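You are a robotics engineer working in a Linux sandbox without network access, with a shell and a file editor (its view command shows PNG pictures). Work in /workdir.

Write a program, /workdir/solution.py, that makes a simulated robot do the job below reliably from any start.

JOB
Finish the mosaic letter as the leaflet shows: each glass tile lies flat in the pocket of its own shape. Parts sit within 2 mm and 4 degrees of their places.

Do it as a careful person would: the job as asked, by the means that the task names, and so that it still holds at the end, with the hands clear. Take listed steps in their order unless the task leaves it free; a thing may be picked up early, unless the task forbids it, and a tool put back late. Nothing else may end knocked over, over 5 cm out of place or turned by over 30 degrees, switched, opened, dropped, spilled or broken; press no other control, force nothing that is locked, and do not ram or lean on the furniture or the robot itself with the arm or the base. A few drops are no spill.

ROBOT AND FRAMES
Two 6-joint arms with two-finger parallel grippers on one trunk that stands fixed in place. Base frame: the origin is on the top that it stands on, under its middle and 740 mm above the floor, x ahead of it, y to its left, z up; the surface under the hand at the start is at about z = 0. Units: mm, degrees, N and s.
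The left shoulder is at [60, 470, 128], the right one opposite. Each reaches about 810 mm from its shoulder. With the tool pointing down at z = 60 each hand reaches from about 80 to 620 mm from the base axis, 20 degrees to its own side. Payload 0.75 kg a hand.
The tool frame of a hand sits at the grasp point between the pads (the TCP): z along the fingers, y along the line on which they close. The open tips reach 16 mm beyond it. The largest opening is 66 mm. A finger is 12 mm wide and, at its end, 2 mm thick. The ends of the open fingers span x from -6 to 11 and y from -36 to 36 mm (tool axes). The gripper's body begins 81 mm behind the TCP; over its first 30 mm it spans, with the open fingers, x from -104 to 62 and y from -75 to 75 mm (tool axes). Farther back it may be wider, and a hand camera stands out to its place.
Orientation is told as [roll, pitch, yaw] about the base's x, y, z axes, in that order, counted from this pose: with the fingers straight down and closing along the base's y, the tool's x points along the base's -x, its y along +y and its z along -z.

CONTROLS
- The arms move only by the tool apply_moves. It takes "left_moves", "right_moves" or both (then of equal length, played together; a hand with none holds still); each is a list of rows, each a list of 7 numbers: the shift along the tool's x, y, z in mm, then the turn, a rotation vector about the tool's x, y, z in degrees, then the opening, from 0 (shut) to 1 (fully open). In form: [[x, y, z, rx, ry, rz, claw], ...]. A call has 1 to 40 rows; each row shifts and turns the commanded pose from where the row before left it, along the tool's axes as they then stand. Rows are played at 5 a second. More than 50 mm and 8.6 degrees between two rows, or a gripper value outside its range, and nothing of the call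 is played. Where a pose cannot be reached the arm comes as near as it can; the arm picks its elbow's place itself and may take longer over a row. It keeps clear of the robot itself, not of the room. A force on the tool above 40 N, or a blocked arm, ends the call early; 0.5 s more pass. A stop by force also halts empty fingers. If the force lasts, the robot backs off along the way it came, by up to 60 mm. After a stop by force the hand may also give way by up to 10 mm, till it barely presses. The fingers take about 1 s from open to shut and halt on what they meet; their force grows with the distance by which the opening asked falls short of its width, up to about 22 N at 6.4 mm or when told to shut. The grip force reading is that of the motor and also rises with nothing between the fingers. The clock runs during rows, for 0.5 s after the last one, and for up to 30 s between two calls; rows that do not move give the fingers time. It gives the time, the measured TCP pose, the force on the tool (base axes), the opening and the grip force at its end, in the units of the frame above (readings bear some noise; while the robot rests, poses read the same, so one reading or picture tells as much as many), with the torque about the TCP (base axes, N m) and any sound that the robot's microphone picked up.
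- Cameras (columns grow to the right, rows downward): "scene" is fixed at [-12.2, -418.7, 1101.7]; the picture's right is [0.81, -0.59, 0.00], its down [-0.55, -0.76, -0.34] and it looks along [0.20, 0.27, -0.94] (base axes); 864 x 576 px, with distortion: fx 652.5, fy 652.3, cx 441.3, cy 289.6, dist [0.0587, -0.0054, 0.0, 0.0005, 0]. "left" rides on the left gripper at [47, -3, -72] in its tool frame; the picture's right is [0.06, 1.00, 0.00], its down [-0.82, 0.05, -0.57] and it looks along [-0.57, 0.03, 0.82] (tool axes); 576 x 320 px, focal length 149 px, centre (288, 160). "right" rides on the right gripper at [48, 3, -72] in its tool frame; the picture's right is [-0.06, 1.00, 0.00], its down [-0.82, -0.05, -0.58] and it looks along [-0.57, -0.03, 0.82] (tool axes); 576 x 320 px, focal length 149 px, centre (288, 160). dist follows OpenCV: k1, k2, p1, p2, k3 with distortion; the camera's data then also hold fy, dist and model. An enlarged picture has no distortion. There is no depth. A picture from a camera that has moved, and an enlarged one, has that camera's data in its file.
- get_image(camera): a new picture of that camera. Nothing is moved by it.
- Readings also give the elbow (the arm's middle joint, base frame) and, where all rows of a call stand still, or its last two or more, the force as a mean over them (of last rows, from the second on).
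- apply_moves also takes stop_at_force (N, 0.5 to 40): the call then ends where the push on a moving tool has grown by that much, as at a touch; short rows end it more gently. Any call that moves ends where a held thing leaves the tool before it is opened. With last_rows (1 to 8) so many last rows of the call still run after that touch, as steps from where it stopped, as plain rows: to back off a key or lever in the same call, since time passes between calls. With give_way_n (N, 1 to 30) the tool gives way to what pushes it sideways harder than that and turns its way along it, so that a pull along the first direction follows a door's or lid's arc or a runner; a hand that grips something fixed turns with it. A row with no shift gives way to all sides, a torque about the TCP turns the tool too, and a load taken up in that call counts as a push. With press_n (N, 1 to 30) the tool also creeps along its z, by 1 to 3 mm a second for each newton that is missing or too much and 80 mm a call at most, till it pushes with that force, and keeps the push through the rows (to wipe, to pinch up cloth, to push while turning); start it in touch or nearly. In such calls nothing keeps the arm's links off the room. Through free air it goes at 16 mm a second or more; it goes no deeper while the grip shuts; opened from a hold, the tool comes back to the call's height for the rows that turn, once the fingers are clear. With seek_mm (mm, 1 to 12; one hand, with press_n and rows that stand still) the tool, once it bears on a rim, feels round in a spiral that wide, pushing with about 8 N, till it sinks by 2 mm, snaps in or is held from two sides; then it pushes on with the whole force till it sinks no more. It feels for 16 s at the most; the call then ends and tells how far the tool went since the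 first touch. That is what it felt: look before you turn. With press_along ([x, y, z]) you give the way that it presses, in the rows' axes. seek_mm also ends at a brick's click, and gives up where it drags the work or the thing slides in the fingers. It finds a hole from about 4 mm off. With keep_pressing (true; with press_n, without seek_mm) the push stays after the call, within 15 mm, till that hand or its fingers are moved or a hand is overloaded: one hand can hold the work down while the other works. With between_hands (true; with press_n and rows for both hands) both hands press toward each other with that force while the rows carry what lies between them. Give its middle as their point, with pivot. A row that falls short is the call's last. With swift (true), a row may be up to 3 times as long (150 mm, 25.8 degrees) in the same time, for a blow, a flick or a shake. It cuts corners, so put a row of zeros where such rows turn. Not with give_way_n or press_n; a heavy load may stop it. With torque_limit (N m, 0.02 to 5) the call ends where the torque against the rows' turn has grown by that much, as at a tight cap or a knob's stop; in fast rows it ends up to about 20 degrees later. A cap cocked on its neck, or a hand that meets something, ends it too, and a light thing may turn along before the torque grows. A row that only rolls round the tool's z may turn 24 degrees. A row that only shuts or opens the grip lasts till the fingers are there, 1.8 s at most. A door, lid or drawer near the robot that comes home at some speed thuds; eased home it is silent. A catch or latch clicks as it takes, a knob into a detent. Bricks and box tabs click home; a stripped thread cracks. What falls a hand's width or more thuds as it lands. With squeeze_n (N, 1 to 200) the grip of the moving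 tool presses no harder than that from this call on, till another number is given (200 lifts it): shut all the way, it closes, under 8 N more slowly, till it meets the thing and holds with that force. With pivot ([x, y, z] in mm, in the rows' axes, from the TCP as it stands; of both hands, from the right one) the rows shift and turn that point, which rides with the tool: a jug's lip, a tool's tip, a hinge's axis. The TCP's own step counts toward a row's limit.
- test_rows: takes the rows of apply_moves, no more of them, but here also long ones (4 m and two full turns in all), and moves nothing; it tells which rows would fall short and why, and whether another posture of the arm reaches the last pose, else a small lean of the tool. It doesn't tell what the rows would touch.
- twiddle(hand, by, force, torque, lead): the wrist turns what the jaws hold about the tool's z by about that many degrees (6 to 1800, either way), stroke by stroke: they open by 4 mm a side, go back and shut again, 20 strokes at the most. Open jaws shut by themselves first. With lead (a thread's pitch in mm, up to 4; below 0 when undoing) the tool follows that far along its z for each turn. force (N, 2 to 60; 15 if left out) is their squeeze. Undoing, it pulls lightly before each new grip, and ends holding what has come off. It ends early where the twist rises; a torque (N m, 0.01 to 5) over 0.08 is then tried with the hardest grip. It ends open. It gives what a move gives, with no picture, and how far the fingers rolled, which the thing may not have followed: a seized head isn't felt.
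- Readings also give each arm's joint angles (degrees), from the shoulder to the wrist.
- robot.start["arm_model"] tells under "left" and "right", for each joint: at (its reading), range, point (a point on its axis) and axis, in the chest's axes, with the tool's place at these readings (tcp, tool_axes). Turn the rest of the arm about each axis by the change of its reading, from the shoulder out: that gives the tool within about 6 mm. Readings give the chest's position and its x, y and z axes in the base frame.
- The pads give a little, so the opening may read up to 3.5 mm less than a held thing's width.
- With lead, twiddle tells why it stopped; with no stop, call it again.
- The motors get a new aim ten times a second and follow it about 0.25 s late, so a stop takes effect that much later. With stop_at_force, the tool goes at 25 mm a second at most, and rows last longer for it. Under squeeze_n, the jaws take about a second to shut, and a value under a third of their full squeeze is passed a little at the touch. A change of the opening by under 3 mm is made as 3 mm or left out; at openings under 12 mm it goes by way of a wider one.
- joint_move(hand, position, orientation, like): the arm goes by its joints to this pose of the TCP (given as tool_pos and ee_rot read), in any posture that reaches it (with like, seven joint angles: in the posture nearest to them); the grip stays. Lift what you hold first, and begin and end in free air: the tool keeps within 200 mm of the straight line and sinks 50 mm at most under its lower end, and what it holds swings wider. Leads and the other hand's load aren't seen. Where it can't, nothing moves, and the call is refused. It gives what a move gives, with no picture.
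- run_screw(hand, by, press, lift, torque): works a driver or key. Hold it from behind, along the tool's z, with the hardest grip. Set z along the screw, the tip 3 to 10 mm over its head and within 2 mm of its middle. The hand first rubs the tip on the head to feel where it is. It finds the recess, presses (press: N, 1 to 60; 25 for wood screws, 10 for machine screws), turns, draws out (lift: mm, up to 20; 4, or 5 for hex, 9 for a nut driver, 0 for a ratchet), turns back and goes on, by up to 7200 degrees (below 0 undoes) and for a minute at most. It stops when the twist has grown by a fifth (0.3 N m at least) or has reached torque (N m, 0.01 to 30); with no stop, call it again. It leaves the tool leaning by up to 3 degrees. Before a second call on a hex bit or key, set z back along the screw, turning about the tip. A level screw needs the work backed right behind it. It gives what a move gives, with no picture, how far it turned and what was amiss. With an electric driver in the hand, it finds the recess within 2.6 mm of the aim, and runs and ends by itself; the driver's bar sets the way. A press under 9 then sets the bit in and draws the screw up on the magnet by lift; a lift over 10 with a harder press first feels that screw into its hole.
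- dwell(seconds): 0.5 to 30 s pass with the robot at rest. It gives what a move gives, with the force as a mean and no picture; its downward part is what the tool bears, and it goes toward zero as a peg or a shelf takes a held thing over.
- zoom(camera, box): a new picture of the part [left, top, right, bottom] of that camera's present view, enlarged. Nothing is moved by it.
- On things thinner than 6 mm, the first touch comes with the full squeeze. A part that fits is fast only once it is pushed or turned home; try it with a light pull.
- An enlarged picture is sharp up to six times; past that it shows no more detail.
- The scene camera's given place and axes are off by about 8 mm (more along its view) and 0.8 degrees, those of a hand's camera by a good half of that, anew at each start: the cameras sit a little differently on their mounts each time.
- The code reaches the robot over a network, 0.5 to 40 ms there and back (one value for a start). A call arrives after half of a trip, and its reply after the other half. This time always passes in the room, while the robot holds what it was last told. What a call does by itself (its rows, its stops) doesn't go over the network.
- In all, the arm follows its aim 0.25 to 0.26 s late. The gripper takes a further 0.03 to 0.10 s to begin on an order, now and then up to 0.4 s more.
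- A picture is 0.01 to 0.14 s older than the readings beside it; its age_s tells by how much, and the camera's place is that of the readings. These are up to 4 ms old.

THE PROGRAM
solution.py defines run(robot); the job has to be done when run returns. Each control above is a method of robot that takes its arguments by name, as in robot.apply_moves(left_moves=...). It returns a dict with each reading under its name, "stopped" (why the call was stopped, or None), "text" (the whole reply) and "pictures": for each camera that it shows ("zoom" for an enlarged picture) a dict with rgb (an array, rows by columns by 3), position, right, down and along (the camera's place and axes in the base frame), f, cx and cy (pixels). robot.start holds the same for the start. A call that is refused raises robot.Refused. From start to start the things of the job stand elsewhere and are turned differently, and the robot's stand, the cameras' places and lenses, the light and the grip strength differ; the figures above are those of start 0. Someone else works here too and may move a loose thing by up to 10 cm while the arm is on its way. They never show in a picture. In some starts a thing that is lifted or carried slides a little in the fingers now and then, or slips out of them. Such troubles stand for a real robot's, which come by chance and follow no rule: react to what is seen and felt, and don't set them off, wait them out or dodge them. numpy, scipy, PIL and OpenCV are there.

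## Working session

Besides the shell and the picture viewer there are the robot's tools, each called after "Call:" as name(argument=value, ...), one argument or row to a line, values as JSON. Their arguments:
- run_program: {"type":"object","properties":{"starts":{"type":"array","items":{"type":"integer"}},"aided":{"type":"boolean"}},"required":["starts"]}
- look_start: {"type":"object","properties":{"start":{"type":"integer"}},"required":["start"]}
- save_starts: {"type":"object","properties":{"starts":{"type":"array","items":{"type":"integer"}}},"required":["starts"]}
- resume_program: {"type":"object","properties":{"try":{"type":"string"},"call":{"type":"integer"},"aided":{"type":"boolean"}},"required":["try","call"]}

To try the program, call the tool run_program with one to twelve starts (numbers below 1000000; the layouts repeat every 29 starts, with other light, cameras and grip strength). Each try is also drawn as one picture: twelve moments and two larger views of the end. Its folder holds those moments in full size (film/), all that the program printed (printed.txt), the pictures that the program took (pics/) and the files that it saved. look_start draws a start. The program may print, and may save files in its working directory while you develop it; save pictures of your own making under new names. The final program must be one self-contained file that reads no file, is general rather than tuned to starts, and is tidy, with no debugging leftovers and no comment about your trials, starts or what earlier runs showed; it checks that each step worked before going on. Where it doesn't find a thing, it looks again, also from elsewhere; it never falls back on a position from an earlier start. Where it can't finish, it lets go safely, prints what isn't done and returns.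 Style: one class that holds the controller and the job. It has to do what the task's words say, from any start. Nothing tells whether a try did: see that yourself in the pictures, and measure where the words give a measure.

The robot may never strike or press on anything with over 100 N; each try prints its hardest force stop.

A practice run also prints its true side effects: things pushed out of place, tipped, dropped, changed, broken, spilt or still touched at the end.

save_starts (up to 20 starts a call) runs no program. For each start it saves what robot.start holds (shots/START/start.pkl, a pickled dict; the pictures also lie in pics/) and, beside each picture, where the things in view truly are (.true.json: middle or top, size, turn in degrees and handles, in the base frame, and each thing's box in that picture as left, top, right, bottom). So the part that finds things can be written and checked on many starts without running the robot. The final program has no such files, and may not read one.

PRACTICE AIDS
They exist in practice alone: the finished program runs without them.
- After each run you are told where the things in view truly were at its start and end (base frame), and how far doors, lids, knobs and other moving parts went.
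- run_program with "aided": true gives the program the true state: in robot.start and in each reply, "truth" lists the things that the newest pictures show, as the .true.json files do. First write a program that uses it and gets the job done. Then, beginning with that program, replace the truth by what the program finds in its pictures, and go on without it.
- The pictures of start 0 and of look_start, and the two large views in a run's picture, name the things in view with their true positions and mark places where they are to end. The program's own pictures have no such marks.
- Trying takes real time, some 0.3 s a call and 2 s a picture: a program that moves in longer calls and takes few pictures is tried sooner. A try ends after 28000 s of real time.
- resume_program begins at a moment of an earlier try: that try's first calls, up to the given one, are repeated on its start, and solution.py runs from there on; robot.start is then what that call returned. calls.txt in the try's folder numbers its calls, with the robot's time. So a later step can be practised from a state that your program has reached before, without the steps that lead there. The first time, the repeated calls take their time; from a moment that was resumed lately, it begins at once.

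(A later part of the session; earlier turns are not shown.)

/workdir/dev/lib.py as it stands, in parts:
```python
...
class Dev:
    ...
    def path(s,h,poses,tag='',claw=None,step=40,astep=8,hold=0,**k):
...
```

Call:
run_program(
  starts=[3],
  aided=true,
)

```text
start 3: the program ran to its end; ended at 76 s after 115 calls; force stops 0; side effects: none; picture: runs/006_start3/film.png
truly, at the start (base frame, mm): glass tile middle [197.0, -273.0, 7.0], turned 74.0 degrees; glass tile middle [484.0, 455.0, 7.0], turned -141.0 degrees; glass tile middle [212.0, -67.0, 7.0], turned -36.0 degrees; glass tile middle [240.0, 307.0, 7.0], turned -162.0 degrees; glass tile middle [314.0, -214.0, 7.0], turned -155.0 degrees; glass tile middle [361.0, 393.0, 7.0], turned -141.0 degrees; glass tile middle [357.0, -68.0, 7.0], turned -79.0 degrees; glass tile middle [370.0, -321.0, 7.0], turned 91.0 degrees; glass tile middle [316.0, 487.0, 7.0], turned 96.0 degrees; glass tile middle [121.0, 152.0, 7.0], turned -5.0 degrees; glass tile middle [218.0, 435.0, 7.0], turned -84.0 degrees; glass tile middle [129.0, 20.0, 7.0], turned 86.0 degrees; mosaic letter blank middle [302.0, 90.0, 16.0], turned -90.0 degrees; leaflet middle [562.0, 156.0, 133.0], turned -93.0 degrees
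truly, at the end (base frame, mm): glass tile middle [197.0, -273.0, 7.0], turned 74.0 degrees; glass tile middle [484.0, 455.0, 7.0], turned -141.0 degrees; glass tile middle [212.0, -67.0, 7.0], turned -36.0 degrees; glass tile middle [240.0, 307.0, 7.0], turned -162.0 degrees; glass tile middle [314.0, -214.0, 7.0], turned -155.0 degrees; glass tile middle [361.0, 393.0, 7.0], turned -141.0 degrees; glass tile middle [357.0, -68.0, 7.0], turned -79.0 degrees; glass tile middle [370.0, -321.0, 7.0], turned 91.0 degrees; glass tile middle [316.0, 487.0, 7.0], turned 96.0 degrees; glass tile middle [121.0, 152.0, 7.0], turned -5.0 degrees; glass tile middle [218.0, 435.0, 7.0], turned -84.0 degrees; glass tile middle [129.0, 20.0, 7.0], turned 86.0 degrees; mosaic letter blank middle [302.0, 90.0, 16.0], turned -90.0 degrees; leaflet middle [562.0, 156.0, 133.0], turned -93.0 degrees; masking tape middle [600.0, -480.0, 13.0], turned -40.0 degrees
6 -0.1 -0. ] [57.8, 20.2, 0.0, 82.6, -0.4, 77.7, 57.8] [3.1, -3.3, 1.0]
ax2 cmd [302.  90. 125.] [0. 0. 0.] err [-0.5 -0.5 -2.7] [ 0.6 -0.2  0. ] [57.8, 20.2, 0.0, 82.6, -0.4, 77.5, 57.8] [0.9, -2.2, 1.5]
ax2 cmd [302.  90. 124.] [0. 0. 0.] err [-0.2 -1.  -1.6] [ 0.4 -0.2  0. ] [57.8, 20.2, 0.0, 82.6, -0.4, 77.4, 57.8] [2.1, -4.4, 1.6]
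ax2 cmd [302.  90. 123.] [0. 0. 0.] err [ 0.  -1.3 -0.6] [ 0.3 -0.3  0. ] [57.8, 20.2, 0.0, 82.7, -0.4, 77.3, 57.8] [2.1, -2.6, 2.1]
ax2 cmd [302.  90. 122.] [0. 0. 0.] err [ 0.4 -1.6  0. ] [ 0.2 -0.4  0. ] [57.8, 20.2, 0.0, 82.7, -0.4, 77.0, 57.8] [3.6, -6.8, 3.3]
ax2 cmd [302.  90. 121.] [0. 0. 0.] err [ 0.3 -1.5  0.8] [ 0.2 -0.4  0. ] [57.8, 20.2, 0.0, 82.7, -0.4, 77.0, 57.8] [3.2, -5.6, 3.4]
ax2 cmd [302.  90. 120.] [0. 0. 0.] err [ 0.6 -1.9  1.5] [ 0.1 -0.5 -0. ] [57.8, 20.2, 0.0, 82.8, -0.4, 76.8, 57.8] [2.9, -6.4, 4.2]
ax2 cmd [302.  90. 119.] [0. 0. 0.] err [ 0.  -1.3  0.4] [ 0.1 -0.4  0. ] [57.8, 20.2, 0.0, 83.2, -0.4, 76.5, 57.8] [3.6, -6.3, 3.5]
ax2 cmd [302.  90. 118.] [0. 0. 0.] err [ 0.2 -1.6  1.2] [ 0.  -0.5  0. ] [57.8, 20.2, 0.0, 83.2, -0.4, 76.3, 57.8] [2.8, -5.5, 4.3]
ax2 cmd [302.  90. 117.] [0. 0. 0.] err [ 0.2 -1.5  2. ] [ 0.1 -0.5 -0. ] [57.7, 20.2, 0.0, 83.3, -0.4, 76.3, 57.8] [1.6, -3.6, 3.3]
ax2 cmd [302.  90. 116.] [0. 0. 0.] err [ 0.6 -1.7  2.2] [ 0.  -0.5  0. ] [57.7, 20.2, 0.0, 83.4, -0.4, 76.1, 57.8] [2.7, -5.2, 4.6]
ax2 cmd [302.  90. 117.] [0. 0. 0.] err [ 0.5 -1.6  1. ] [ 0.  -0.5  0. ] [57.7, 20.2, 0.0, 83.5, -0.4, 76.1, 57.8] [2.8, -4.2, 3.7]
ax2 cmd [302.  90. 118.] [0. 0. 0.] err [ 0.4 -1.5 -0.1] [ 0.  -0.5  0. ] [57.7, 20.2, 0.0, 83.5, -0.4, 76.1, 57.8] [2.0, -3.0, 1.9]
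ax2 cmd [302.  90. 119.] [0. 0. 0.] err [ 0.4 -1.4 -1.2] [ 0.1 -0.5 -0. ] [57.7, 20.3, 0.0, 83.5, -0.4, 76.1, 57.8] [-2.2, 2.9, -1.3]
ax2 cmd [302.  90. 120.] [0. 0. 0.] err [ 0.  -0.9 -2.1] [ 0.2 -0.4  0. ] [57.7, 20.3, 0.0, 83.5, -0.4, 76.3, 57.8] [-3.0, 3.6, -1.6]
dwell cmd [302.  90. 120.] [0. 0. 0.] err [ 0.1 -1.  -2. ] [ 0.2 -0.4  0. ] [57.7, 20.3, 0.0, 83.4, -0.4, 76.3, 57.8] [-1.5, 2.6, -1.3]
dwell cmd [302.  90. 120.] [0. 0. 0.] err [ 0.2 -1.  -1.9] [ 0.2 -0.4  0. ] [57.7, 20.3, 0.0, 83.4, -0.4, 76.3, 57.8] [-1.5, 3.7, -1.7]
dwell cmd [302.  90. 120.] [0. 0. 0.] err [ 0.2 -1.  -1.8] [ 0.2 -0.4  0. ] [57.7, 20.3, 0.0, 83.4, -0.4, 76.3, 57.8] [-1.3, 1.7, -1.2]
dwell cmd [302.  90. 120.] [0. 0. 0.] err [ 0.3 -1.  -1.7] [ 0.2 -0.4  0. ] [57.7, 20.3, 0.0, 83.4, -0.4, 76.4, 57.8] [-0.8, 2.4, -1.5]
t 85.56100130081177
```

```bash
cd /workdir; d=$(ls -d runs/* | tail -1); echo $d; ls $d; cut -c1-150 $d/printed.txt | sed 's/  */ /g'
```

```text
runs/006_start3
calls.txt
film
film.png
log.pkl
pics
printed.txt
solution.py
 cmd [ 330. -470. 260.] [-0. 0. 0.] err [ 0.1 -0.7 -4.6] [0.9 0.9 0.1] [-0.8, -16.0, 0.0, 101.8, 0.8, 95.3, -0.8] [6.1, 0.0, 3.0]
 cmd [330. 470. 260.] [ 0. 0. -0.] err [ 2.4 -1.6 -2.6] [-0.5 0.5 -0.1] [0.0, -15.9, 0.0, 101.2, 0.5, 95.2, -0.1] [10.1, -0.7, 4.9]
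t 8.697100639343262
 cmd [262. 150. 130.] [0. 0. 0.] err [-0.4 2.4 2. ] [ 0.3 -0.3 -0.1] [57.8, 5.9, 0.0, 101.3, -0.4, 72.9, 57.8] [-5.3, 9.2, -1.8]
 cmd [262. 90. 130.] [ 0. 0. -0.] err [0.3 1. 2.1] [-0.1 -0.5 0. ] [62.1, 15.4, 0.0, 88.0, -0.3, 76.3, 62.1] [-5.8, 11.5, -3.2]
 cmd [222. 40. 130.] [ 0. 0. -0.] err [1.7 1.7 1.2] [ 0. -0.4 0. ] [69.2, 21.1, 0.0, 79.6, -0.4, 79.2, 69.2] [-3.8, 12.7, -3.7]
 cmd [222. 130. 130.] [ 0. 0. -90.] err [ 0.4 -2.1 -5.7] [ 0. 1.2 -0. ] [64.9, 7.4, 0.0, 100.9, -0.5, 72.9, -25.0] [4.7, -11.5, 1.0]
 cmd [242. 90. 200.] [ 0. 0. -0.] err [-1.2 0. 0.9] [ 0.2 -0.4 -0.3] [64.8, 12.1, 0.0, 79.5, -0.4, 88.4, 64.5] [-1.3, 3.8, 0.5]
t 30.863057613372803
base cmd [302. 90. 120.] [0. 0. 0.] err [-0.6 -1.3 6.5] [-0.4 -0.8 -0. ] [57.9, 19.4, 0.0, 83.1, -0.4, 76.7, 57.9] [1.2, -3.1, 5.0]
ax0 cmd [303. 90. 120.] [0. 0. 0.] err [-0.5 -1.1 4. ] [-0.3 -0.7 -0.1] [57.7, 19.7, 0.0, 83.1, -0.4, 76.6, 57.7] [-3.7, 3.4, 1.1]
ax0 cmd [304. 90. 120.] [0. 0. 0.] err [-1.1 -0.9 3.8] [-0.2 -0.7 -0.1] [57.7, 19.7, 0.0, 83.1, -0.4, 76.6, 57.7] [-2.7, 1.8, 2.9]
ax0 cmd [305. 90. 120.] [0. 0. 0.] err [-1.2 -0.5 3.4] [-0.2 -0.7 -0.1] [57.5, 19.8, 0.0, 83.1, -0.4, 76.6, 57.5] [-3.9, 5.4, -0.2]
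ax0 cmd [306. 90. 120.] [0. 0. 0.] err [-1.4 -0.1 2.1] [ 0. -0.6 -0.1] [57.4, 20.0, 0.0, 83.1, -0.4, 76.6, 57.4] [-6.1, 9.5, -1.7]
ax0 cmd [307. 90. 120.] [0. 0. 0.] err [-1.9 -0.8 1.8] [-0.1 -0.6 -0.1] [57.4, 20.2, 0.0, 82.9, -0.4, 76.6, 57.4] [-7.6, 11.5, -4.2]
ax0 cmd [308. 90. 120.] [0. 0. 0.] err [-1.9 -0.3 1.6] [-0.1 -0.6 -0.1] [57.3, 20.2, 0.0, 82.9, -0.4, 76.6, 57.2] [-8.0, 10.6, -3.6]
ax0 cmd [309. 90. 120.] [0. 0. 0.] err [-1.3 0. 1.2] [-0.1 -0.6 -0.1] [57.1, 20.3, 0.0, 82.7, -0.4, 76.6, 57.1] [-7.9, 11.4, -3.7]
ax0 cmd [310. 90. 120.] [0. 0. 0.] err [-1.8 0.2 1.2] [-0.1 -0.6 -0.1] [57.0, 20.4, 0.0, 82.7, -0.4, 76.6, 57.0] [-8.0, 10.8, -2.8]
ax0 cmd [309. 90. 120.] [0. 0. 0.] err [-0.7 0.1 1.3] [-0.1 -0.6 -0.1] [57.0, 20.4, 0.0, 82.6, -0.4, 76.6, 57.0] [-4.9, 8.4, -2.5]
ax0 cmd [308. 90. 120.] [0. 0. 0.] err [0.4 0. 1.4] [-0.1 -0.6 -0.1] [57.0, 20.4, 0.0, 82.6, -0.4, 76.6, 57.0] [-3.2, 6.3, -0.7]
ax0 cmd [307. 90. 120.] [0. 0. 0.] err [ 1. -0.2 1.3] [-0.1 -0.6 -0.1] [57.1, 20.4, 0.0, 82.6, -0.4, 76.7, 57.0] [-0.1, 2.0, 0.3]
ax0 cmd [306. 90. 120.] [0. 0. 0.] err [ 1.8 -0.4 1.3] [-0.1 -0.6 -0.1] [57.1, 20.4, 0.0, 82.6, -0.4, 76.7, 57.0] [0.6, 1.8, 0.7]
ax0 cmd [305. 90. 120.] [0. 0. 0.] err [ 2.4 -0.6 1.2] [-0.1 -0.6 -0.1] [57.2, 20.4, 0.0, 82.6, -0.4, 76.7, 57.1] [0.7, -0.4, -0.1]
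ax0 cmd [304. 90. 120.] [0. 0. 0.] err [ 2.4 -1. 1.3] [ 0. -0.6 -0.1] [57.3, 20.4, 0.0, 82.6, -0.4, 76.7, 57.2] [3.5, -4.0, 3.0]
ax0 cmd [303. 90. 120.] [0. 0. 0.] err [ 2.6 -1.3 0.9] [ 0. -0.5 -0.1] [57.4, 20.4, 0.0, 82.7, -0.4, 76.7, 57.3] [3.0, -5.8, 1.5]
ax0 cmd [302. 90. 120.] [0. 0. 0.] err [ 2.3 -0.9 -0.2] [ 0.2 -0.4 -0.1] [57.5, 20.4, 0.0, 82.9, -0.4, 76.6, 57.4] [4.9, -6.5, 3.6]
ax0 cmd [301. 90. 120.] [0. 0. 0.] err [ 1.9 -0.9 -1.1] [ 0.3 -0.3 -0.1] [57.6, 20.4, 0.0, 83.1, -0.4, 76.6, 57.6] [4.0, -5.9, 2.1]
ax0 cmd [300. 90. 120.] [0. 0. 0.] err [ 1.9 -0.3 -2.1] [ 0.5 -0.2 -0.1] [57.7, 20.4, 0.0, 83.3, -0.4, 76.6, 57.7] [6.3, -7.9, 3.3]
ax0 cmd [299. 90. 120.] [0. 0. 0.] err [ 1.6 -0.9 -2.6] [ 0.5 -0.2 -0.1] [57.9, 20.4, 0.0, 83.4, -0.4, 76.6, 57.8] [5.5, -7.4, 3.0]
ax0 cmd [298. 90. 120.] [0. 0. 0.] err [ 2.5 -0.9 -2.8] [ 0.5 -0.2 -0.1] [57.9, 20.4, 0.0, 83.4, -0.4, 76.6, 57.8] [4.5, -7.1, 3.4]
ax0 cmd [299. 90. 120.] [0. 0. 0.] err [ 1.4 -0.8 -2.9] [ 0.5 -0.2 -0.1] [57.9, 20.4, 0.0, 83.5, -0.4, 76.6, 57.8] [4.5, -6.4, 2.8]
ax0 cmd [300. 90. 120.] [0. 0. 0.] err [ 0.3 -0.8 -2.9] [ 0.5 -0.2 -0.1] [57.9, 20.4, 0.0, 83.5, -0.4, 76.5, 57.8] [-0.2, -1.3, 0.0]
ax0 cmd [301. 90. 120.] [0. 0. 0.] err [-0.6 -0.8 -2.8] [ 0.5 -0.2 -0.1] [57.9, 20.4, 0.0, 83.5, -0.4, 76.5, 57.8] [-1.0, 2.0, -1.0]
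ax0 cmd [302. 90. 120.] [0. 0. 0.] err [-1. -0.5 -2.7] [ 0.5 -0.2 -0.1] [57.8, 20.4, 0.0, 83.4, -0.4, 76.5, 57.8] [-3.0, 4.8, -2.4]
ax1 cmd [302. 91. 120.] [0. 0. 0.] err [-0.7 -1.2 -2.8] [ 0.5 -0.2 -0.1] [57.8, 20.4, 0.0, 83.4, -0.4, 76.5, 57.8] [1.0, -2.0, 0.8]
ax1 cmd [302. 92. 120.] [0. 0. 0.] err [ 0.2 -1.7 -2.8] [ 0.5 -0.2 -0.1] [57.7, 20.4, 0.0, 83.4, -0.4, 76.5, 57.6] [3.7, -7.1, 1.0]
ax1 cmd [302. 93. 120.] [0. 0. 0.] err [ 0. -2.3 -3.2] [ 0.6 -0.2 -0.1] [57.7, 20.3, 0.0, 83.5, -0.4, 76.5, 57.6] [5.3, -9.7, 2.2]
ax1 cmd [302. 94. 120.] [0. 0. 0.] err [ 0.4 -1.8 -4.7] [ 0.7 0. -0.1] [57.5, 20.3, 0.0, 83.9, -0.4, 76.4, 57.5] [5.5, -9.0, 2.6]
ax1 cmd [302. 95. 120.] [0. 0. 0.] err [ 0.1 -2.2 -5.6] [ 0.8 0. -0.1] [57.5, 20.3, 0.0, 84.1, -0.4, 76.2, 57.5] [5.3, -9.9, 1.8]
ax1 cmd [302. 96. 120.] [0. 0. 0.] err [-0.3 -2.7 -6.6] [ 0.9 0.1 -0.1] [57.5, 20.3, 0.0, 84.3, -0.4, 76.2, 57.4] [6.7, -11.1, 1.9]
ax1 cmd [302. 97. 120.] [0. 0. 0.] err [-0.3 -1.8 -8.4] [ 1.1 0.2 -0.1] [57.4, 20.3, 0.0, 84.7, -0.4, 76.1, 57.3] [8.4, -12.7, 1.4]
ax1 cmd [302. 98. 120.] [0. 0. 0.] err [-0.6 -2.2 -9.8] [ 1.2 0.3 -0.1] [57.4, 20.3, 0.0, 84.9, -0.4, 76.0, 57.3] [8.2, -12.9, 1.6]
ax1 cmd [302. 97. 120.] [0. 0. 0.] err [-0.5 -1. -9.8] [ 1.2 0.3 -0.1] [57.3, 20.2, 0.0, 85.0, -0.4, 76.0, 57.3] [6.3, -9.8, -0.7]
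ax1 cmd [302. 96. 120.] [0. 0. 0.] err [-0.5 0.1 -9.7] [ 1.2 0.3 -0.1] [57.3, 20.2, 0.0, 85.0, -0.4, 76.0, 57.3] [3.3, -4.7, -1.6]
ax1 cmd [302. 95. 120.] [0. 0. 0.] err [-0.4 1. -9.5] [ 1.2 0.2 -0.1] [57.3, 20.2, 0.0, 85.0, -0.4, 76.0, 57.3] [0.1, -0.2, -3.4]
ax1 cmd [302. 94. 120.] [0. 0. 0.] err [-0.4 2. -9.1] [ 1.1 0.2 -0.1] [57.3, 20.2, 0.0, 84.9, -0.4, 76.0, 57.3] [-0.8, 3.2, -5.4]
ax1 cmd [302. 93. 120.] [0. 0. 0.] err [ 0.3 1.4 -7.3] [ 0.8 0. -0.1] [57.3, 20.2, 0.0, 84.6, -0.4, 76.0, 57.3] [-3.8, 6.3, -4.7]
ax1 cmd [302. 92. 120.] [0. 0. 0.] err [ 0.1 1.5 -6.3] [ 0.7 -0.1 -0.1] [57.5, 20.2, 0.0, 84.4, -0.4, 76.0, 57.4] [-4.2, 8.0, -4.2]
ax1 cmd [302. 91. 120.] [0. 0. 0.] err [ 0.4 1.6 -5.2] [ 0.6 -0.1 -0.1] [57.5, 20.2, 0.0, 84.2, -0.4, 76.1, 57.4] [-4.7, 8.1, -4.0]
ax1 cmd [302. 90. 120.] [0. 0. 0.] err [-0.1 1.3 -3.7] [ 0.5 -0.2 -0.1] [57.6, 20.2, 0.0, 83.9, -0.4, 76.2, 57.5] [-5.1, 8.5, -4.7]
ax1 cmd [302. 89. 120.] [0. 0. 0.] err [ 0.6 1.2 -1.5] [ 0.2 -0.4 -0.1] [57.6, 20.2, 0.0, 83.5, -0.4, 76.3, 57.5] [-6.1, 9.4, -4.0]
ax1 cmd [302. 88. 120.] [0. 0. 0.] err [ 0.4 1.7 -1.2] [ 0.2 -0.4 -0.1] [57.7, 20.2, 0.0, 83.4, -0.4, 76.4, 57.6] [-6.4, 10.6, -4.1]
ax1 cmd [302. 87. 120.] [0. 0. 0.] err [0.3 1.1 0.3] [ 0. -0.5 -0.1] [57.8, 20.2, 0.0, 83.1, -0.4, 76.5, 57.7] [-5.8, 11.3, -3.5]
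ax1 cmd [302. 86. 120.] [0. 0. 0.] err [0.4 1.4 0.9] [-0.1 -0.6 -0.1] [57.8, 20.2, 0.0, 82.9, -0.4, 76.5, 57.7] [-7.3, 12.2, -2.7]
ax1 cmd [302. 87. 120.] [0. 0. 0.] err [0.2 0. 1.4] [-0.1 -0.6 -0.1] [57.9, 20.3, 0.0, 82.8, -0.4, 76.6, 57.8] [-4.2, 5.6, -1.7]
ax1 cmd [302. 88. 120.] [0. 0. 0.] err [ 0.2 -1.1 1.4] [-0.1 -0.6 -0.1] [57.9, 20.3, 0.0, 82.8, -0.4, 76.6, 57.8] [-1.2, 1.9, 1.0]
ax1 cmd [302. 89. 120.] [0. 0. 0.] err [ 0.2 -2. 1.3] [-0.1 -0.5 -0.1] [57.9, 20.3, 0.0, 82.8, -0.4, 76.6, 57.8] [1.1, -3.9, 3.2]
ax1 cmd [302. 90. 120.] [0. 0. 0.] err [-0.1 -1.8 0.4] [ 0.1 -0.4 -0.1] [57.8, 20.3, 0.0, 83.0, -0.4, 76.6, 57.8] [3.0, -6.8, 3.9]
ax2 cmd [302. 90. 121.] [0. 0. 0.] err [-0.1 -1.7 -0.8] [ 0.1 -0.4 0. ] [57.8, 20.3, 0.0, 83.0, -0.4, 76.6, 57.8] [3.4, -4.8, 2.8]
ax2 cmd [302. 90. 122.] [0. 0. 0.] err [-0.1 -1.6 -1.9] [ 0.2 -0.4 0. ] [57.8, 20.3, 0.0, 83.0, -0.4, 76.6, 57.8] [1.3, -4.0, 1.0]
ax2 cmd [302. 90. 123.] [0. 0. 0.] err [-0.2 -1.4 -2.9] [ 0.2 -0.4 0. ] [57.8, 20.3, 0.0, 83.1, -0.4, 76.7, 57.8] [-1.5, 1.9, -2.1]
ax2 cmd [302. 90. 124.] [0. 0. 0.] err [-0.2 -0.8 -4. ] [ 0.3 -0.3 0. ] [57.8, 20.3, 0.0, 83.0, -0.4, 76.9, 57.8] [-1.9, 2.6, -3.2]
ax2 cmd [302. 90. 125.] [0. 0. 0.] err [-0.8 -0.2 -4.8] [ 0.6 -0.1 -0. ] [57.8, 20.3, 0.0, 83.0, -0.4, 77.2, 57.8] [-3.9, 6.5, -4.1]
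ax2 cmd [302. 90. 126.] [0. 0. 0.] err [-0.8 -0.2 -5.6] [ 0.6 -0.1 -0. ] [57.8, 20.3, 0.0, 83.0, -0.4, 77.2, 57.8] [-3.9, 5.7, -5.1]
ax2 cmd [302. 90. 127.] [0. 0. 0.] err [-0.9 0.1 -6.4] [ 0.7 -0.1 0. ] [57.8, 20.3, 0.0, 82.9, -0.4, 77.4, 57.8] [-1.9, 3.8, -3.5]
ax2 cmd [302. 90. 128.] [0. 0. 0.] err [-0.8 -0.1 -6. ] [ 0.7 -0.1 0. ] [57.8, 20.3, 0.0, 82.7, -0.4, 77.7, 57.8] [-4.6, 6.0, -4.7]
ax2 cmd [302. 90. 127.] [0. 0. 0.] err [-0.7 -0.2 -4.8] [ 0.7 -0.1 0. ] [57.8, 20.2, 0.0, 82.6, -0.4, 77.7, 57.8] [-2.0, 2.0, -2.8]
ax2 cmd [302. 90. 126.] [0. 0. 0.] err [-0.7 -0.2 -3.7] [ 0.6 -0.1 -0. ] [57.8, 20.2, 0.0, 82.6, -0.4, 77.7, 57.8] [3.1, -3.3, 1.0]
ax2 cmd [302. 90. 125.] [0. 0. 0.] err [-0.5 -0.5 -2.7] [ 0.6 -0.2 0. ] [57.8, 20.2, 0.0, 82.6, -0.4, 77.5, 57.8] [0.9, -2.2, 1.5]
ax2 cmd [302. 90. 124.] [0. 0. 0.] err [-0.2 -1. -1.6] [ 0.4 -0.2 0. ] [57.8, 20.2, 0.0, 82.6, -0.4, 77.4, 57.8] [2.1, -4.4, 1.6]
ax2 cmd [302. 90. 123.] [0. 0. 0.] err [ 0. -1.3 -0.6] [ 0.3 -0.3 0. ] [57.8, 20.2, 0.0, 82.7, -0.4, 77.3, 57.8] [2.1, -2.6, 2.1]
ax2 cmd [302. 90. 122.] [0. 0. 0.] err [ 0.4 -1.6 0. ] [ 0.2 -0.4 0. ] [57.8, 20.2, 0.0, 82.7, -0.4, 77.0, 57.8] [3.6, -6.8, 3.3]
ax2 cmd [302. 90. 121.] [0. 0. 0.] err [ 0.3 -1.5 0.8] [ 0.2 -0.4 0. ] [57.8, 20.2, 0.0, 82.7, -0.4, 77.0, 57.8] [3.2, -5.6, 3.4]
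ax2 cmd [302. 90. 120.] [0. 0. 0.] err [ 0.6 -1.9 1.5] [ 0.1 -0.5 -0. ] [57.8, 20.2, 0.0, 82.8, -0.4, 76.8, 57.8] [2.9, -6.4, 4.2]
ax2 cmd [302. 90. 119.] [0. 0. 0.] err [ 0. -1.3 0.4] [ 0.1 -0.4 0. ] [57.8, 20.2, 0.0, 83.2, -0.4, 76.5, 57.8] [3.6, -6.3, 3.5]
ax2 cmd [302. 90. 118.] [0. 0. 0.] err [ 0.2 -1.6 1.2] [ 0. -0.5 0. ] [57.8, 20.2, 0.0, 83.2, -0.4, 76.3, 57.8] [2.8, -5.5, 4.3]
ax2 cmd [302. 90. 117.] [0. 0. 0.] err [ 0.2 -1.5 2. ] [ 0.1 -0.5 -0. ] [57.7, 20.2, 0.0, 83.3, -0.4, 76.3, 57.8] [1.6, -3.6, 3.3]
ax2 cmd [302. 90. 116.] [0. 0. 0.] err [ 0.6 -1.7 2.2] [ 0. -0.5 0. ] [57.7, 20.2, 0.0, 83.4, -0.4, 76.1, 57.8] [2.7, -5.2, 4.6]
ax2 cmd [302. 90. 117.] [0. 0. 0.] err [ 0.5 -1.6 1. ] [ 0. -0.5 0. ] [57.7, 20.2, 0.0, 83.5, -0.4, 76.1, 57.8] [2.8, -4.2, 3.7]
ax2 cmd [302. 90. 118.] [0. 0. 0.] err [ 0.4 -1.5 -0.1] [ 0. -0.5 0. ] [57.7, 20.2, 0.0, 83.5, -0.4, 76.1, 57.8] [2.0, -3.0, 1.9]
ax2 cmd [302. 90. 119.] [0. 0. 0.] err [ 0.4 -1.4 -1.2] [ 0.1 -0.5 -0. ] [57.7, 20.3, 0.0, 83.5, -0.4, 76.1, 57.8] [-2.2, 2.9, -1.3]
ax2 cmd [302. 90. 120.] [0. 0. 0.] err [ 0. -0.9 -2.1] [ 0.2 -0.4 0. ] [57.7, 20.3, 0.0, 83.5, -0.4, 76.3, 57.8] [-3.0, 3.6, -1.6]
dwell cmd [302. 90. 120.] [0. 0. 0.] err [ 0.1 -1. -2. ] [ 0.2 -0.4 0. ] [57.7, 20.3, 0.0, 83.4, -0.4, 76.3, 57.8] [-1.5, 2.6, -1.3]
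dwell cmd [302. 90. 120.] [0. 0. 0.] err [ 0.2 -1. -1.9] [ 0.2 -0.4 0. ] [57.7, 20.3, 0.0, 83.4, -0.4, 76.3, 57.8] [-1.5, 3.7, -1.7]
dwell cmd [302. 90. 120.] [0. 0. 0.] err [ 0.2 -1. -1.8] [ 0.2 -0.4 0. ] [57.7, 20.3, 0.0, 83.4, -0.4, 76.3, 57.8] [-1.3, 1.7, -1.2]
dwell cmd [302. 90. 120.] [0. 0. 0.] err [ 0.3 -1. -1.7] [ 0.2 -0.4 0. ] [57.7, 20.3, 0.0, 83.4, -0.4, 76.4, 57.8] [-0.8, 2.4, -1.5]
t 85.56100130081177
```

```bash
cd /workdir; ls runs/006_start3/pics/*.png | xargs -n1 basename | tr '\n' ' '; cat > dev/sheet.py <<'EOF'
import sys,cv2,numpy as np,glob,os
def sheet(files,out,cols=3,w=576):
    ims=[]
    for f in files:
        im=cv2.imread(f) if isinstance(f,str) else f
        im=cv2.resize(im,(w,int(im.shape[0]*w/im.shape[1])),interpolation=cv2.INTER_AREA if im.shape[1]>w else cv2.INTER_CUBIC)
        if isinstance(f,str): cv2.putText(im,os.path.basename(f)[:-4],(4,16),0,0.5,(0,255,255),1)
        ims.append(im)
    H=max(i.shape[0] for i in ims)
    ims=[np.pad(i,((0,H-i.shape[0]),(0,0),(0,0))) for i in ims]
    while len(ims)%cols: ims.append(ims[0]*0)
    cv2.imwrite(out,np.vstack([np.hstack(ims[i:i+cols]) for i in range(0,len(ims),cols)]))
if __name__=='__main__':
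    d=sys.argv[1]; cols=int(sys.argv[2]); w=int(sys.argv[3])
    sheet([glob.glob(f'{d}/pics/{int(n):03d}_*.png')[0] for n in sys.argv[4:]],'dev/view/s.png',cols,w)
EOF
python3 dev/sheet.py runs/006_start3 2 576 12 13 14 15 16 4
```

```text
000_left.png 000_right.png 000_scene.png 003_zoom.png 004_zoom.png 005_zoom.png 006_zoom.png 007_zoom.png 008_zoom.png 011_left.png 012_zoom.png 013_zoom.png 014_zoom.png 015_zoom.png 017_left.png 018_zoom.png 019_zoom.png 020_zoom.png 021_zoom.png 023_left.png 024_zoom.png 025_zoom.png 026_zoom.png 027_zoom.png 030_left.png 031_zoom.png 032_zoom.png 033_zoom.png 034_zoom.png 036_left.png 037_zoom.png 038_zoom.png 039_zoom.png 040_zoom.png Traceback (most recent call last):
  File "/workdir/dev/sheet.py", line 15, in <module>
    sheet([glob.glob(f'{d}/pics/{int(n):03d}_*.png')[0] for n in sys.argv[4:]],'dev/view/s.png',cols,w)
           ~~~~~~~~~~~~~~~~~~~~~~~~~~~~~~~~~~~~~~~~~^^^
IndexError: list index out of range
```

View /workdir/dev/view/s.png

```text
The path /workdir/dev/view/s.png does not exist. Please provide a valid path.
```

```bash
cd /workdir; python3 dev/sheet.py runs/006_start3 2 576 17 18 19 20 21 4
```

```text
(no output)
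```

View /workdir/dev/view/s.png

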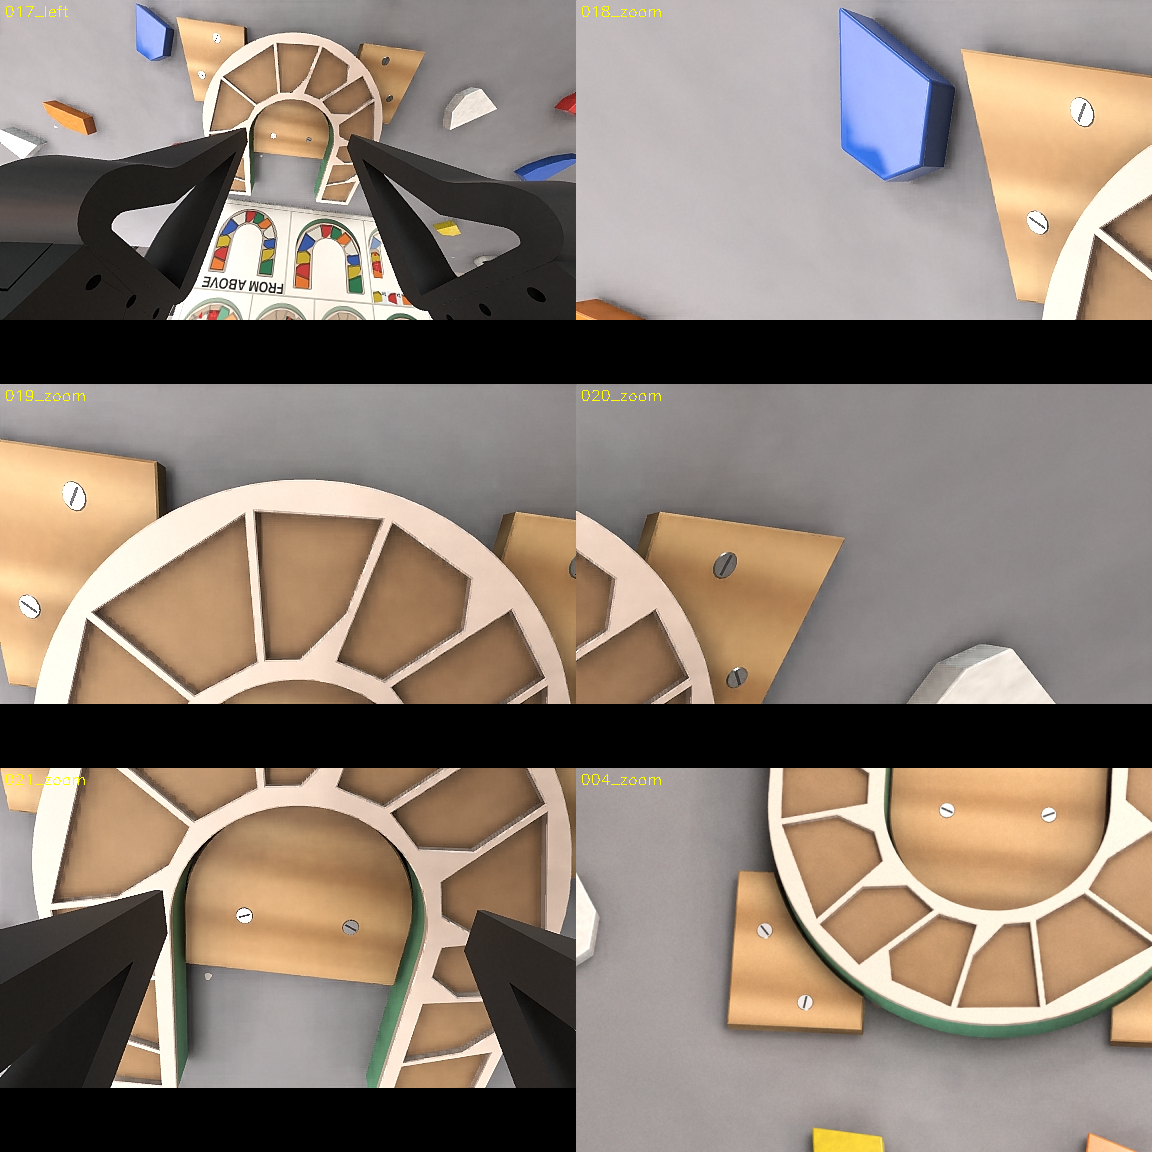

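```bash
cd /workdir; cat > dev/util.py <<'EOF'
import json,glob,cv2,numpy as np,pickle,os
from scipy.spatial.transform import Rotation as Rot
def loadpic(f):
    p=json.load(open(f[:-4]+'.json'))
    p={k:(np.array(v) if isinstance(v,list) else v) for k,v in p.items()}
    p['rgb']=cv2.imread(f)[...,::-1].copy(); p['file']=f
    return p
def pics(d): return [loadpic(f) for f in sorted(glob.glob(d+'/pics/*.png'))]
def pic(d,n): return loadpic(glob.glob(f'{d}/pics/{n:03d}_*.png')[0])
def proj(p,P):
    d=np.array(P,float)-p['position']; z=d@p['along']
    return np.stack([p['cx']+p['f']*(d@p['right'])/z, p['cy']+p['f']*(d@p['down'])/z],-1)
def save(name,rgb): cv2.imwrite('/workdir/dev/view/'+name+'.png',np.clip(rgb,0,255).astype(np.uint8)[...,::-1])
EOF
cat > dev/b1.py <<'EOF'
from util import *
S=4
a=np.arange(-125,125,1/S)
X,Y=np.meshgrid(-a,-a,indexing='ij')
P=np.stack([X+302,Y+90,X*0+31],-1)
acc=np.zeros(X.shape+(3,));w=np.zeros(X.shape)
for n in range(3,9):
    p=pic('../runs/006_start3',n); uv=proj(p,P).astype(np.float32)
    acc+=cv2.remap(p['rgb'].astype(np.float32),uv[...,0]-.5,uv[...,1]-.5,cv2.INTER_LINEAR)
    w+=cv2.remap(np.ones(p['rgb'].shape[:2],np.float32),uv[...,0]-.5,uv[...,1]-.5,cv2.INTER_LINEAR)
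im=(acc/np.maximum(w,1e-3)[...,None]).astype(np.uint8)
m=(im[...,2]<185).astype(np.uint8)
n,lab,st,cen=cv2.connectedComponentsWithStats(m,connectivity=4)
out=im.copy();polys=[]
for i in range(1,n):
    if 600*S*S<st[i,4]<2600*S*S:
        c=max(cv2.findContours((lab==i).astype(np.uint8),cv2.RETR_EXTERNAL,cv2.CHAIN_APPROX_NONE)[0],key=len)
        q=cv2.approxPolyDP(c,4,True)[:,0]
        polys.append(np.stack([-a[q[:,1]],-a[q[:,0]]],-1)); cv2.polylines(out,[q],True,(255,0,0),1)
        for v in q: cv2.circle(out,tuple(int(x) for x in v),3,(0,0,255),1)
polys.sort(key=lambda q:np.arctan2(q.mean(0)[1],-(q.mean(0)[0]-0)),reverse=True)
for q in polys: print(len(q),q.mean(0).round(1))
pickle.dump(polys,open('polys0.pkl','wb'))
save('s',out)
EOF
cd dev; python3 b1.py
```

```text
4 [89.4 80.8]
5 [50.1 81.8]
5 [17.2 78.4]
5 [-16.6  70.8]
5 [-47.4  50.6]
5 [-66.   24.2]
5 [-68. -10.]
5 [-53.3 -43. ]
5 [-17.2 -75. ]
5 [ 23.9 -84.6]
5 [ 61.5 -87.2]
4 [ 96.5 -85.8]
```

View /workdir/dev/view/s.png

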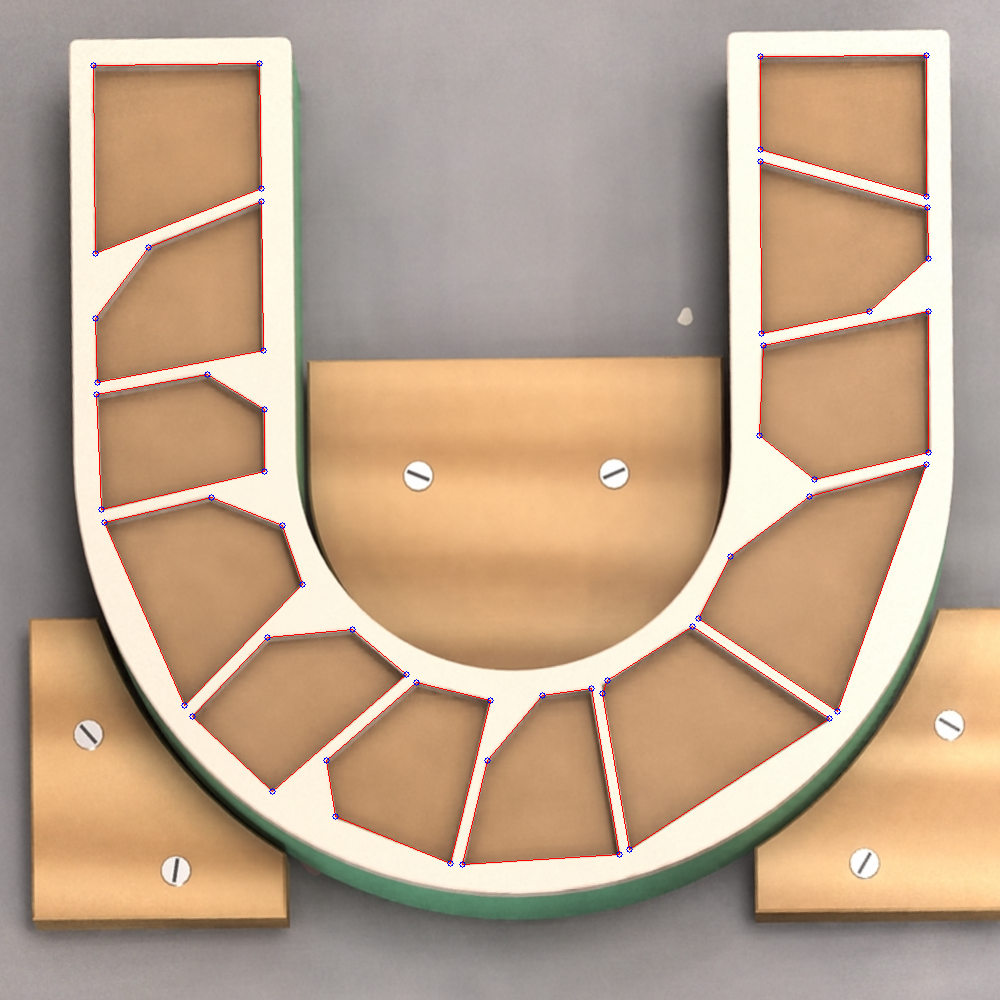

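```bash
cd /workdir/dev; cat > fit.py <<'EOF'
from util import *
def T_of(R,p):
    T=np.eye(4); T[:3,:3]=R; T[:3,3]=p; return T
def camT(p):
    R=np.stack([p['right'],p['down'],p['along']],1); u,_,v=np.linalg.svd(R); return T_of(u@v,p['position'])
def twist(x): return T_of(Rot.from_rotvec(x[3:]).as_matrix(),x[:3])
def ap(T,P): return P@T[:3,:3].T+T[:3,3]
def pr(p,Pc): return Pc[...,:2]/np.maximum(Pc[...,2:],1e-3)*p['f']+[p['cx'],p['cy']]
def samp(img,uv,border=np.nan):
    sh=uv.shape[:-1]; m=(uv.reshape(sh[0],-1,2)-.5).astype(np.float32)
    o=cv2.remap(img,m,None,cv2.INTER_LINEAR,borderMode=cv2.BORDER_CONSTANT,borderValue=(border,)*3)
    return o.reshape(sh+img.shape[2:])
def edge_pts(poly,z,step=2.,margin=1.5):
    P=[];D=[];I=[];S=[]
    for i,(a,b) in enumerate(zip(poly,np.roll(poly,-1,0))):
        L=np.linalg.norm(b-a); n=max(1,int((L-2*margin)/step)+1); s=np.linspace(margin,L-margin,n)/L
        P.append(a+s[:,None]*(b-a)); D.append(np.tile((b-a)/L,(n,1))); I+= [i]*n; S+=list(s)
    P=np.vstack(P);D=np.vstack(D)
    return np.c_[P,np.full(len(P),z)],np.c_[D,np.zeros(len(P))],np.array(I),np.array(S)
def ccw(q):
    return q if np.sum(q[:,0]*np.roll(q[:,1],-1)-q[:,1]*np.roll(q[:,0],-1))>0 else q[::-1]
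def normals(p,M,P,D):
    """M: model->camera. returns uv, outward image normal (for ccw polygon seen from above), px per mm along the normal"""
    uv=pr(p,ap(M,P)); t=pr(p,ap(M,P+.5*D))-uv; t/=np.linalg.norm(t,axis=1,keepdims=True)
    n=np.stack([-t[:,1],t[:,0]],1)
    o=(pr(p,ap(M,P+.5*np.c_[D[:,1],-D[:,0],0*D[:,0]]))-uv)*2
    k=(o*n).sum(1); n*=np.sign(k)[:,None]
    return uv,n,t,np.abs(k)
def profiles(img,uv,n,t,reach,ds=.5):
    s=np.arange(-reach,reach+1e-6,ds)
    return s,sum(samp(img,uv[:,None]+s[None,:,None]*n[:,None]+k*t[:,None]) for k in(-1.2,0,1.2))/3
def peak(s,g):
    g=np.nan_to_num(g); i=np.clip(g.argmax(1),1,g.shape[1]-2); r=np.arange(len(g))
    a,b,c=g[r,i-1],g[r,i],g[r,i+1]
    d=np.clip((a-c)/(2*np.minimum(a-2*b+c,-1e-9)),-1,1)
    return s[i]+d*(s[1]-s[0]),np.where((b>=a)&(b>=c),b,0),i
def jac(p,M,P,n):
    """d(n.uv)/d(twist in the model frame)"""
    Pc=ap(M,P); z=Pc[:,2]
    g=p['f']/z[:,None]*np.c_[n,-(n*Pc[:,:2]).sum(1)/z]@M[:3,:3]
    return np.c_[g,np.cross(P,g)]
def rim_measure(p,M,P,D,reach):
    uv,n,t,k=normals(p,M,P,D)
    s,pf=profiles(p['img'],uv,n,t,reach+3)
    b=pf[...,2]*.6+pf[...,1]*.4
    g=b[:,2:]-b[:,:-2]; sc=s[1:-1]
    g=np.where(np.abs(sc)<=reach+.5,g,0)
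    off,st,i=peak(sc,g); r=np.arange(len(g))
    lo=b[r,np.clip(i-3,0,None)]; hi=b[r,np.clip(i+5,None,b.shape[1]-1)]
    ok=(st>5)&(lo>.3*hi)&(hi>120)&np.isfinite(b).all(1)&(ap(M,P)[:,2]>20)&(k>.6)
    return uv,n,off,ok,k
def rim_fit(ps,M,P,D,reaches=(10,6,4,3,2,2)):
    for reach in reaches:
        J=[];R=[]
        for p in ps:
            uv,n,off,ok,k=rim_measure(p,M,P,D,reach)
            J.append(jac(p,M,P,n)[ok]);R.append(off[ok])
        J=np.vstack(J);R=np.concatenate(R);x=np.zeros(6)
        for it in range(6):
            e=R-J@x; w=1/(1+(e/max(.3,reach/(2+2*it)))**2)
            x=np.linalg.solve(J.T@(J*w[:,None])+np.diag([1e-3]*3+[10]*3),J.T@(w*R))
        M=M@twist(x)
    e=R-J@x
    return M,(np.abs(e)<.7).sum(),len(e),np.median(np.abs(e))
def cem(p,M,polys,sig=(8,8,8,.06,.06,.06),N=3000):
    P,D=map(np.vstack,zip(*[edge_pts(q,0,4)[:2] for q in polys])); o=np.c_[D[:,1],-D[:,0],0*D[:,0]]
    rng=np.random.default_rng(0); X=rng.normal(size=(N,6))*sig; L=np.log(p['img'][...,2]+20)
    for blur,w in[(3,6),(2,4),(1.5,3),(1,2.5),(1,2),(.7,2)]:
        img=cv2.GaussianBlur(L,(0,0),blur); Rm=Rot.from_rotvec(X[:,3:]).as_matrix()
        f=lambda Q: samp(img,pr(p,ap(M,Q)@Rm.transpose(0,2,1)+X[:,None,:3]))
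        sc=np.clip(np.nan_to_num(f(P+1.3*o)-f(P-w*o)),-.3,.3).mean(1)
        best=X[np.argsort(-sc)[:30]]; top=best[0]
        X=np.vstack([best,best[rng.integers(30,size=N)]+rng.multivariate_normal(np.zeros(6),np.cov(best.T)*.3+np.diag(np.square(sig))*.002,N)])
    return twist(top)@M,sc.max()
EOF
cat > b2.py <<'EOF'
from fit import *
from scipy.optimize import least_squares
polys=[ccw(q*1.009+[-8.3,2.5]) for q in pickle.load(open('polys0.pkl','rb'))]
q=polys[7]; L=np.linalg.norm(q-np.roll(q,-1,0),axis=1); polys[7]=np.delete(q,L.argmin(),0)
d='../runs/006_start3'
groups=[[3,4,5,6,7,8],[11,12,13,14,15],[17,18,19,20,21],[23,24,25,26,27],[30,31,32,33,34],[36,37,38,39,40]]
G=[[pic(d,n) for n in g] for g in groups]
for g in G:
    for p in g: p['img']=p['rgb'].astype(np.float32)
B=T_of(np.eye(3),[302,90,31]); Ms=[]
P,D=map(np.vstack,zip(*[edge_pts(q,0)[:2] for q in polys]))
for i,g in enumerate(G):
    M=np.linalg.inv(camT(g[0]))@(B if i else T_of(np.eye(3),[310.3,87.5,31]))
    if i: M,sc=cem(g[0],M,polys); M=rim_fit(g[:1],M,P,D,(3,2,2))[0]
    M,*r=rim_fit(g,M,P,D,(8,6,4,3,2,2)); Ms.append(M); print(i,r)
def outline(ro,ri,tip,c):
    a=np.radians(np.arange(90,270.1,2.)); u=np.c_[np.cos(a),np.sin(a)]; tn=np.c_[-u[:,1],u[:,0]]
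    P=[u*ro+[c,0],u*ri+[c,0]];D=[-tn,tn]
    x=np.linspace(6,100,30)
    for y,dd in((ro,1),(ri,-1),(-ri,1),(-ro,-1)): P.append(np.c_[x,x*0+y]);D.append(np.tile([dd,0],(30,1)))
    y=np.r_[np.linspace(60,106,12),-np.linspace(60,106,12)]
    P.append(np.c_[y*0+tip,y]);D.append(np.tile([0,-1],(24,1)))
    P=np.vstack(P);D=np.vstack(D); return np.c_[P,0*P[:,0]],np.c_[D,0*P[:,0]]
ol=np.array([111,55,108,3.])
for it in range(4):
    E=[edge_pts(q,0) for q in polys]; n0=np.cumsum([0]+[len(q) for q in polys])
    ia=np.concatenate([n0[k]+e[2] for k,e in enumerate(E)]); ib=np.concatenate([n0[k]+(e[2]+1)%len(polys[k]) for k,e in enumerate(E)]); S=np.concatenate([e[3] for e in E])
    Po,Do=outline(*ol); P=np.vstack([e[0] for e in E]+[Po]); D=np.vstack([e[1] for e in E]+[Do]); obs=[]
    for gi,g in enumerate(G):
        for p in (g[1:] if gi else g):
            uv,n,off,ok,k=rim_measure(p,Ms[gi],P,D,3 if it<2 else 2); obs.append((gi,p,ok,n[ok],(uv+n*off[:,None])[ok]))
    nv=n0[-1]*2
    def res(x):
        V=x[:nv].reshape(-1,2); Q=V[ia]*(1-S[:,None])+V[ib]*S[:,None]; Q=np.vstack([np.c_[Q,0*S],outline(*x[nv:nv+4])[0]])
        r=[((pr(p,ap(Ms[gi]@twist(x[nv+4+6*gi:][:6]*[1,1,1,.01,.01,.01]),Q[ok]))-m)*n).sum(1) for gi,p,ok,n,m in obs]
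        return np.concatenate(r+[[50*(x[nv]-111),50*(x[nv+2]-(x[nv]-x[nv+3]))]])
    o=least_squares(res,np.r_[np.vstack(polys).ravel(),ol,np.zeros(6*len(G))],loss='soft_l1',f_scale=.2,max_nfev=15); x=o.x
    V=x[:nv].reshape(-1,2); polys=[V[n0[k]:n0[k+1]] for k in range(12)]; ol=x[nv:nv+4]
    Ms=[M@twist(x[nv+4+6*gi:][:6]*[1,1,1,.01,.01,.01]) for gi,M in enumerate(Ms)]
    print(it,np.median(np.abs(o.fun)),len(o.fun),ol.round(2))
for q in polys: print(q.round(2).tolist(),np.ptp(q,axis=0).round(1))
for M,g in zip(Ms,G):
    C=B@np.linalg.inv(M); C0=camT(g[0]); print((C[:3,3]-C0[:3,3]).round(1),Rot.from_matrix(C[:3,:3]@C0[:3,:3].T).as_rotvec(degrees=True).round(2))
pickle.dump((polys,ol),open('blank1.pkl','wb'))
EOF
time python3 b2.py
```

```text
0 [np.int64(2310), 2668, np.float64(0.2738069619775375)]
1 [np.int64(1031), 1148, np.float64(0.21115426681421462)]
2 [np.int64(1053), 1177, np.float64(0.19569432056127706)]
3 [np.int64(782), 850, np.float64(0.13983534167353862)]
4 [np.int64(1043), 1181, np.float64(0.17119028327668034)]
5 [np.int64(1121), 1185, np.float64(0.12920838918546618)]
0 0.12491533260515822 7753 [111.04  54.92 108.07   2.77]
1 0.10605650227610355 7816 [111.01  54.92 108.08   2.93]
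2 0.10492143346936447 7870 [111.    54.92 108.06   2.94]
3 0.10380245138819191 7860 [111.    54.92 108.06   2.94]
[[101.43, 62.97], [101.44, 105.02], [54.22, 104.99], [70.0, 62.96]] [47.2 42.1]
[[66.86, 62.94], [56.27, 90.64], [37.96, 105.0], [21.74, 104.96], [29.22, 62.86]] [45.1 42.1]
[[14.36, 62.93], [23.53, 77.62], [18.64, 104.89], [-10.55, 103.93], [-1.06, 62.75]] [34.1 42.1]
[[-7.45, 77.04], [-13.52, 103.31], [-60.01, 83.46], [-29.62, 53.44], [-15.12, 58.49]] [52.6 49.9]
[[-53.1, 27.71], [-41.31, 41.34], [-42.95, 62.44], [-62.55, 81.76], [-81.81, 61.67]] [40.5 54.1]
[[-54.75, 25.03], [-74.1, 47.9], [-88.71, 45.58], [-100.36, 16.75], [-59.54, 6.46]] [45.6 41.4]
[[-56.96, -18.84], [-58.44, -6.56], [-74.61, 7.24], [-100.77, 13.81], [-98.56, -25.76]] [43.8 39.6]
[[-65.21, -79.22], [-41.23, -44.83], [-55.96, -21.74], [-97.59, -28.56]] [56.4 57.5]
[[-1.3, -104.17], [-7.88, -76.31], [-23.65, -54.58], [-39.31, -46.22], [-63.13, -81.21]] [61.8 58. ]
[[37.38, -105.05], [28.95, -62.96], [6.57, -62.17], [-4.84, -76.07], [1.89, -104.86]] [42.2 42.9]
[[75.51, -62.93], [32.06, -62.97], [37.47, -90.09], [50.3, -104.84], [63.01, -104.9]] [43.4 42. ]
[[101.69, -104.78], [101.7, -62.94], [78.36, -62.97], [66.25, -105.05]] [35.5 42.1]
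[-5.3 -0.3 14.9] [ 0.29  0.34 -0.53]
[ 0.3 -6.6  0.9] [-1.74  1.57  3.05]
[ 0.5 -6.1  0.9] [-1.67  1.74  2.9 ]
[ 0.8 -6.1  0.7] [-1.44  1.87  2.8 ]
[-10.2   0.5  -1.2] [-1.18  1.95  3.09]
[-0.1 -6.   1. ] [-1.61  1.81  2.44]
real	0m15.987s
user	0m22.686s
sys	0m0.628s
```

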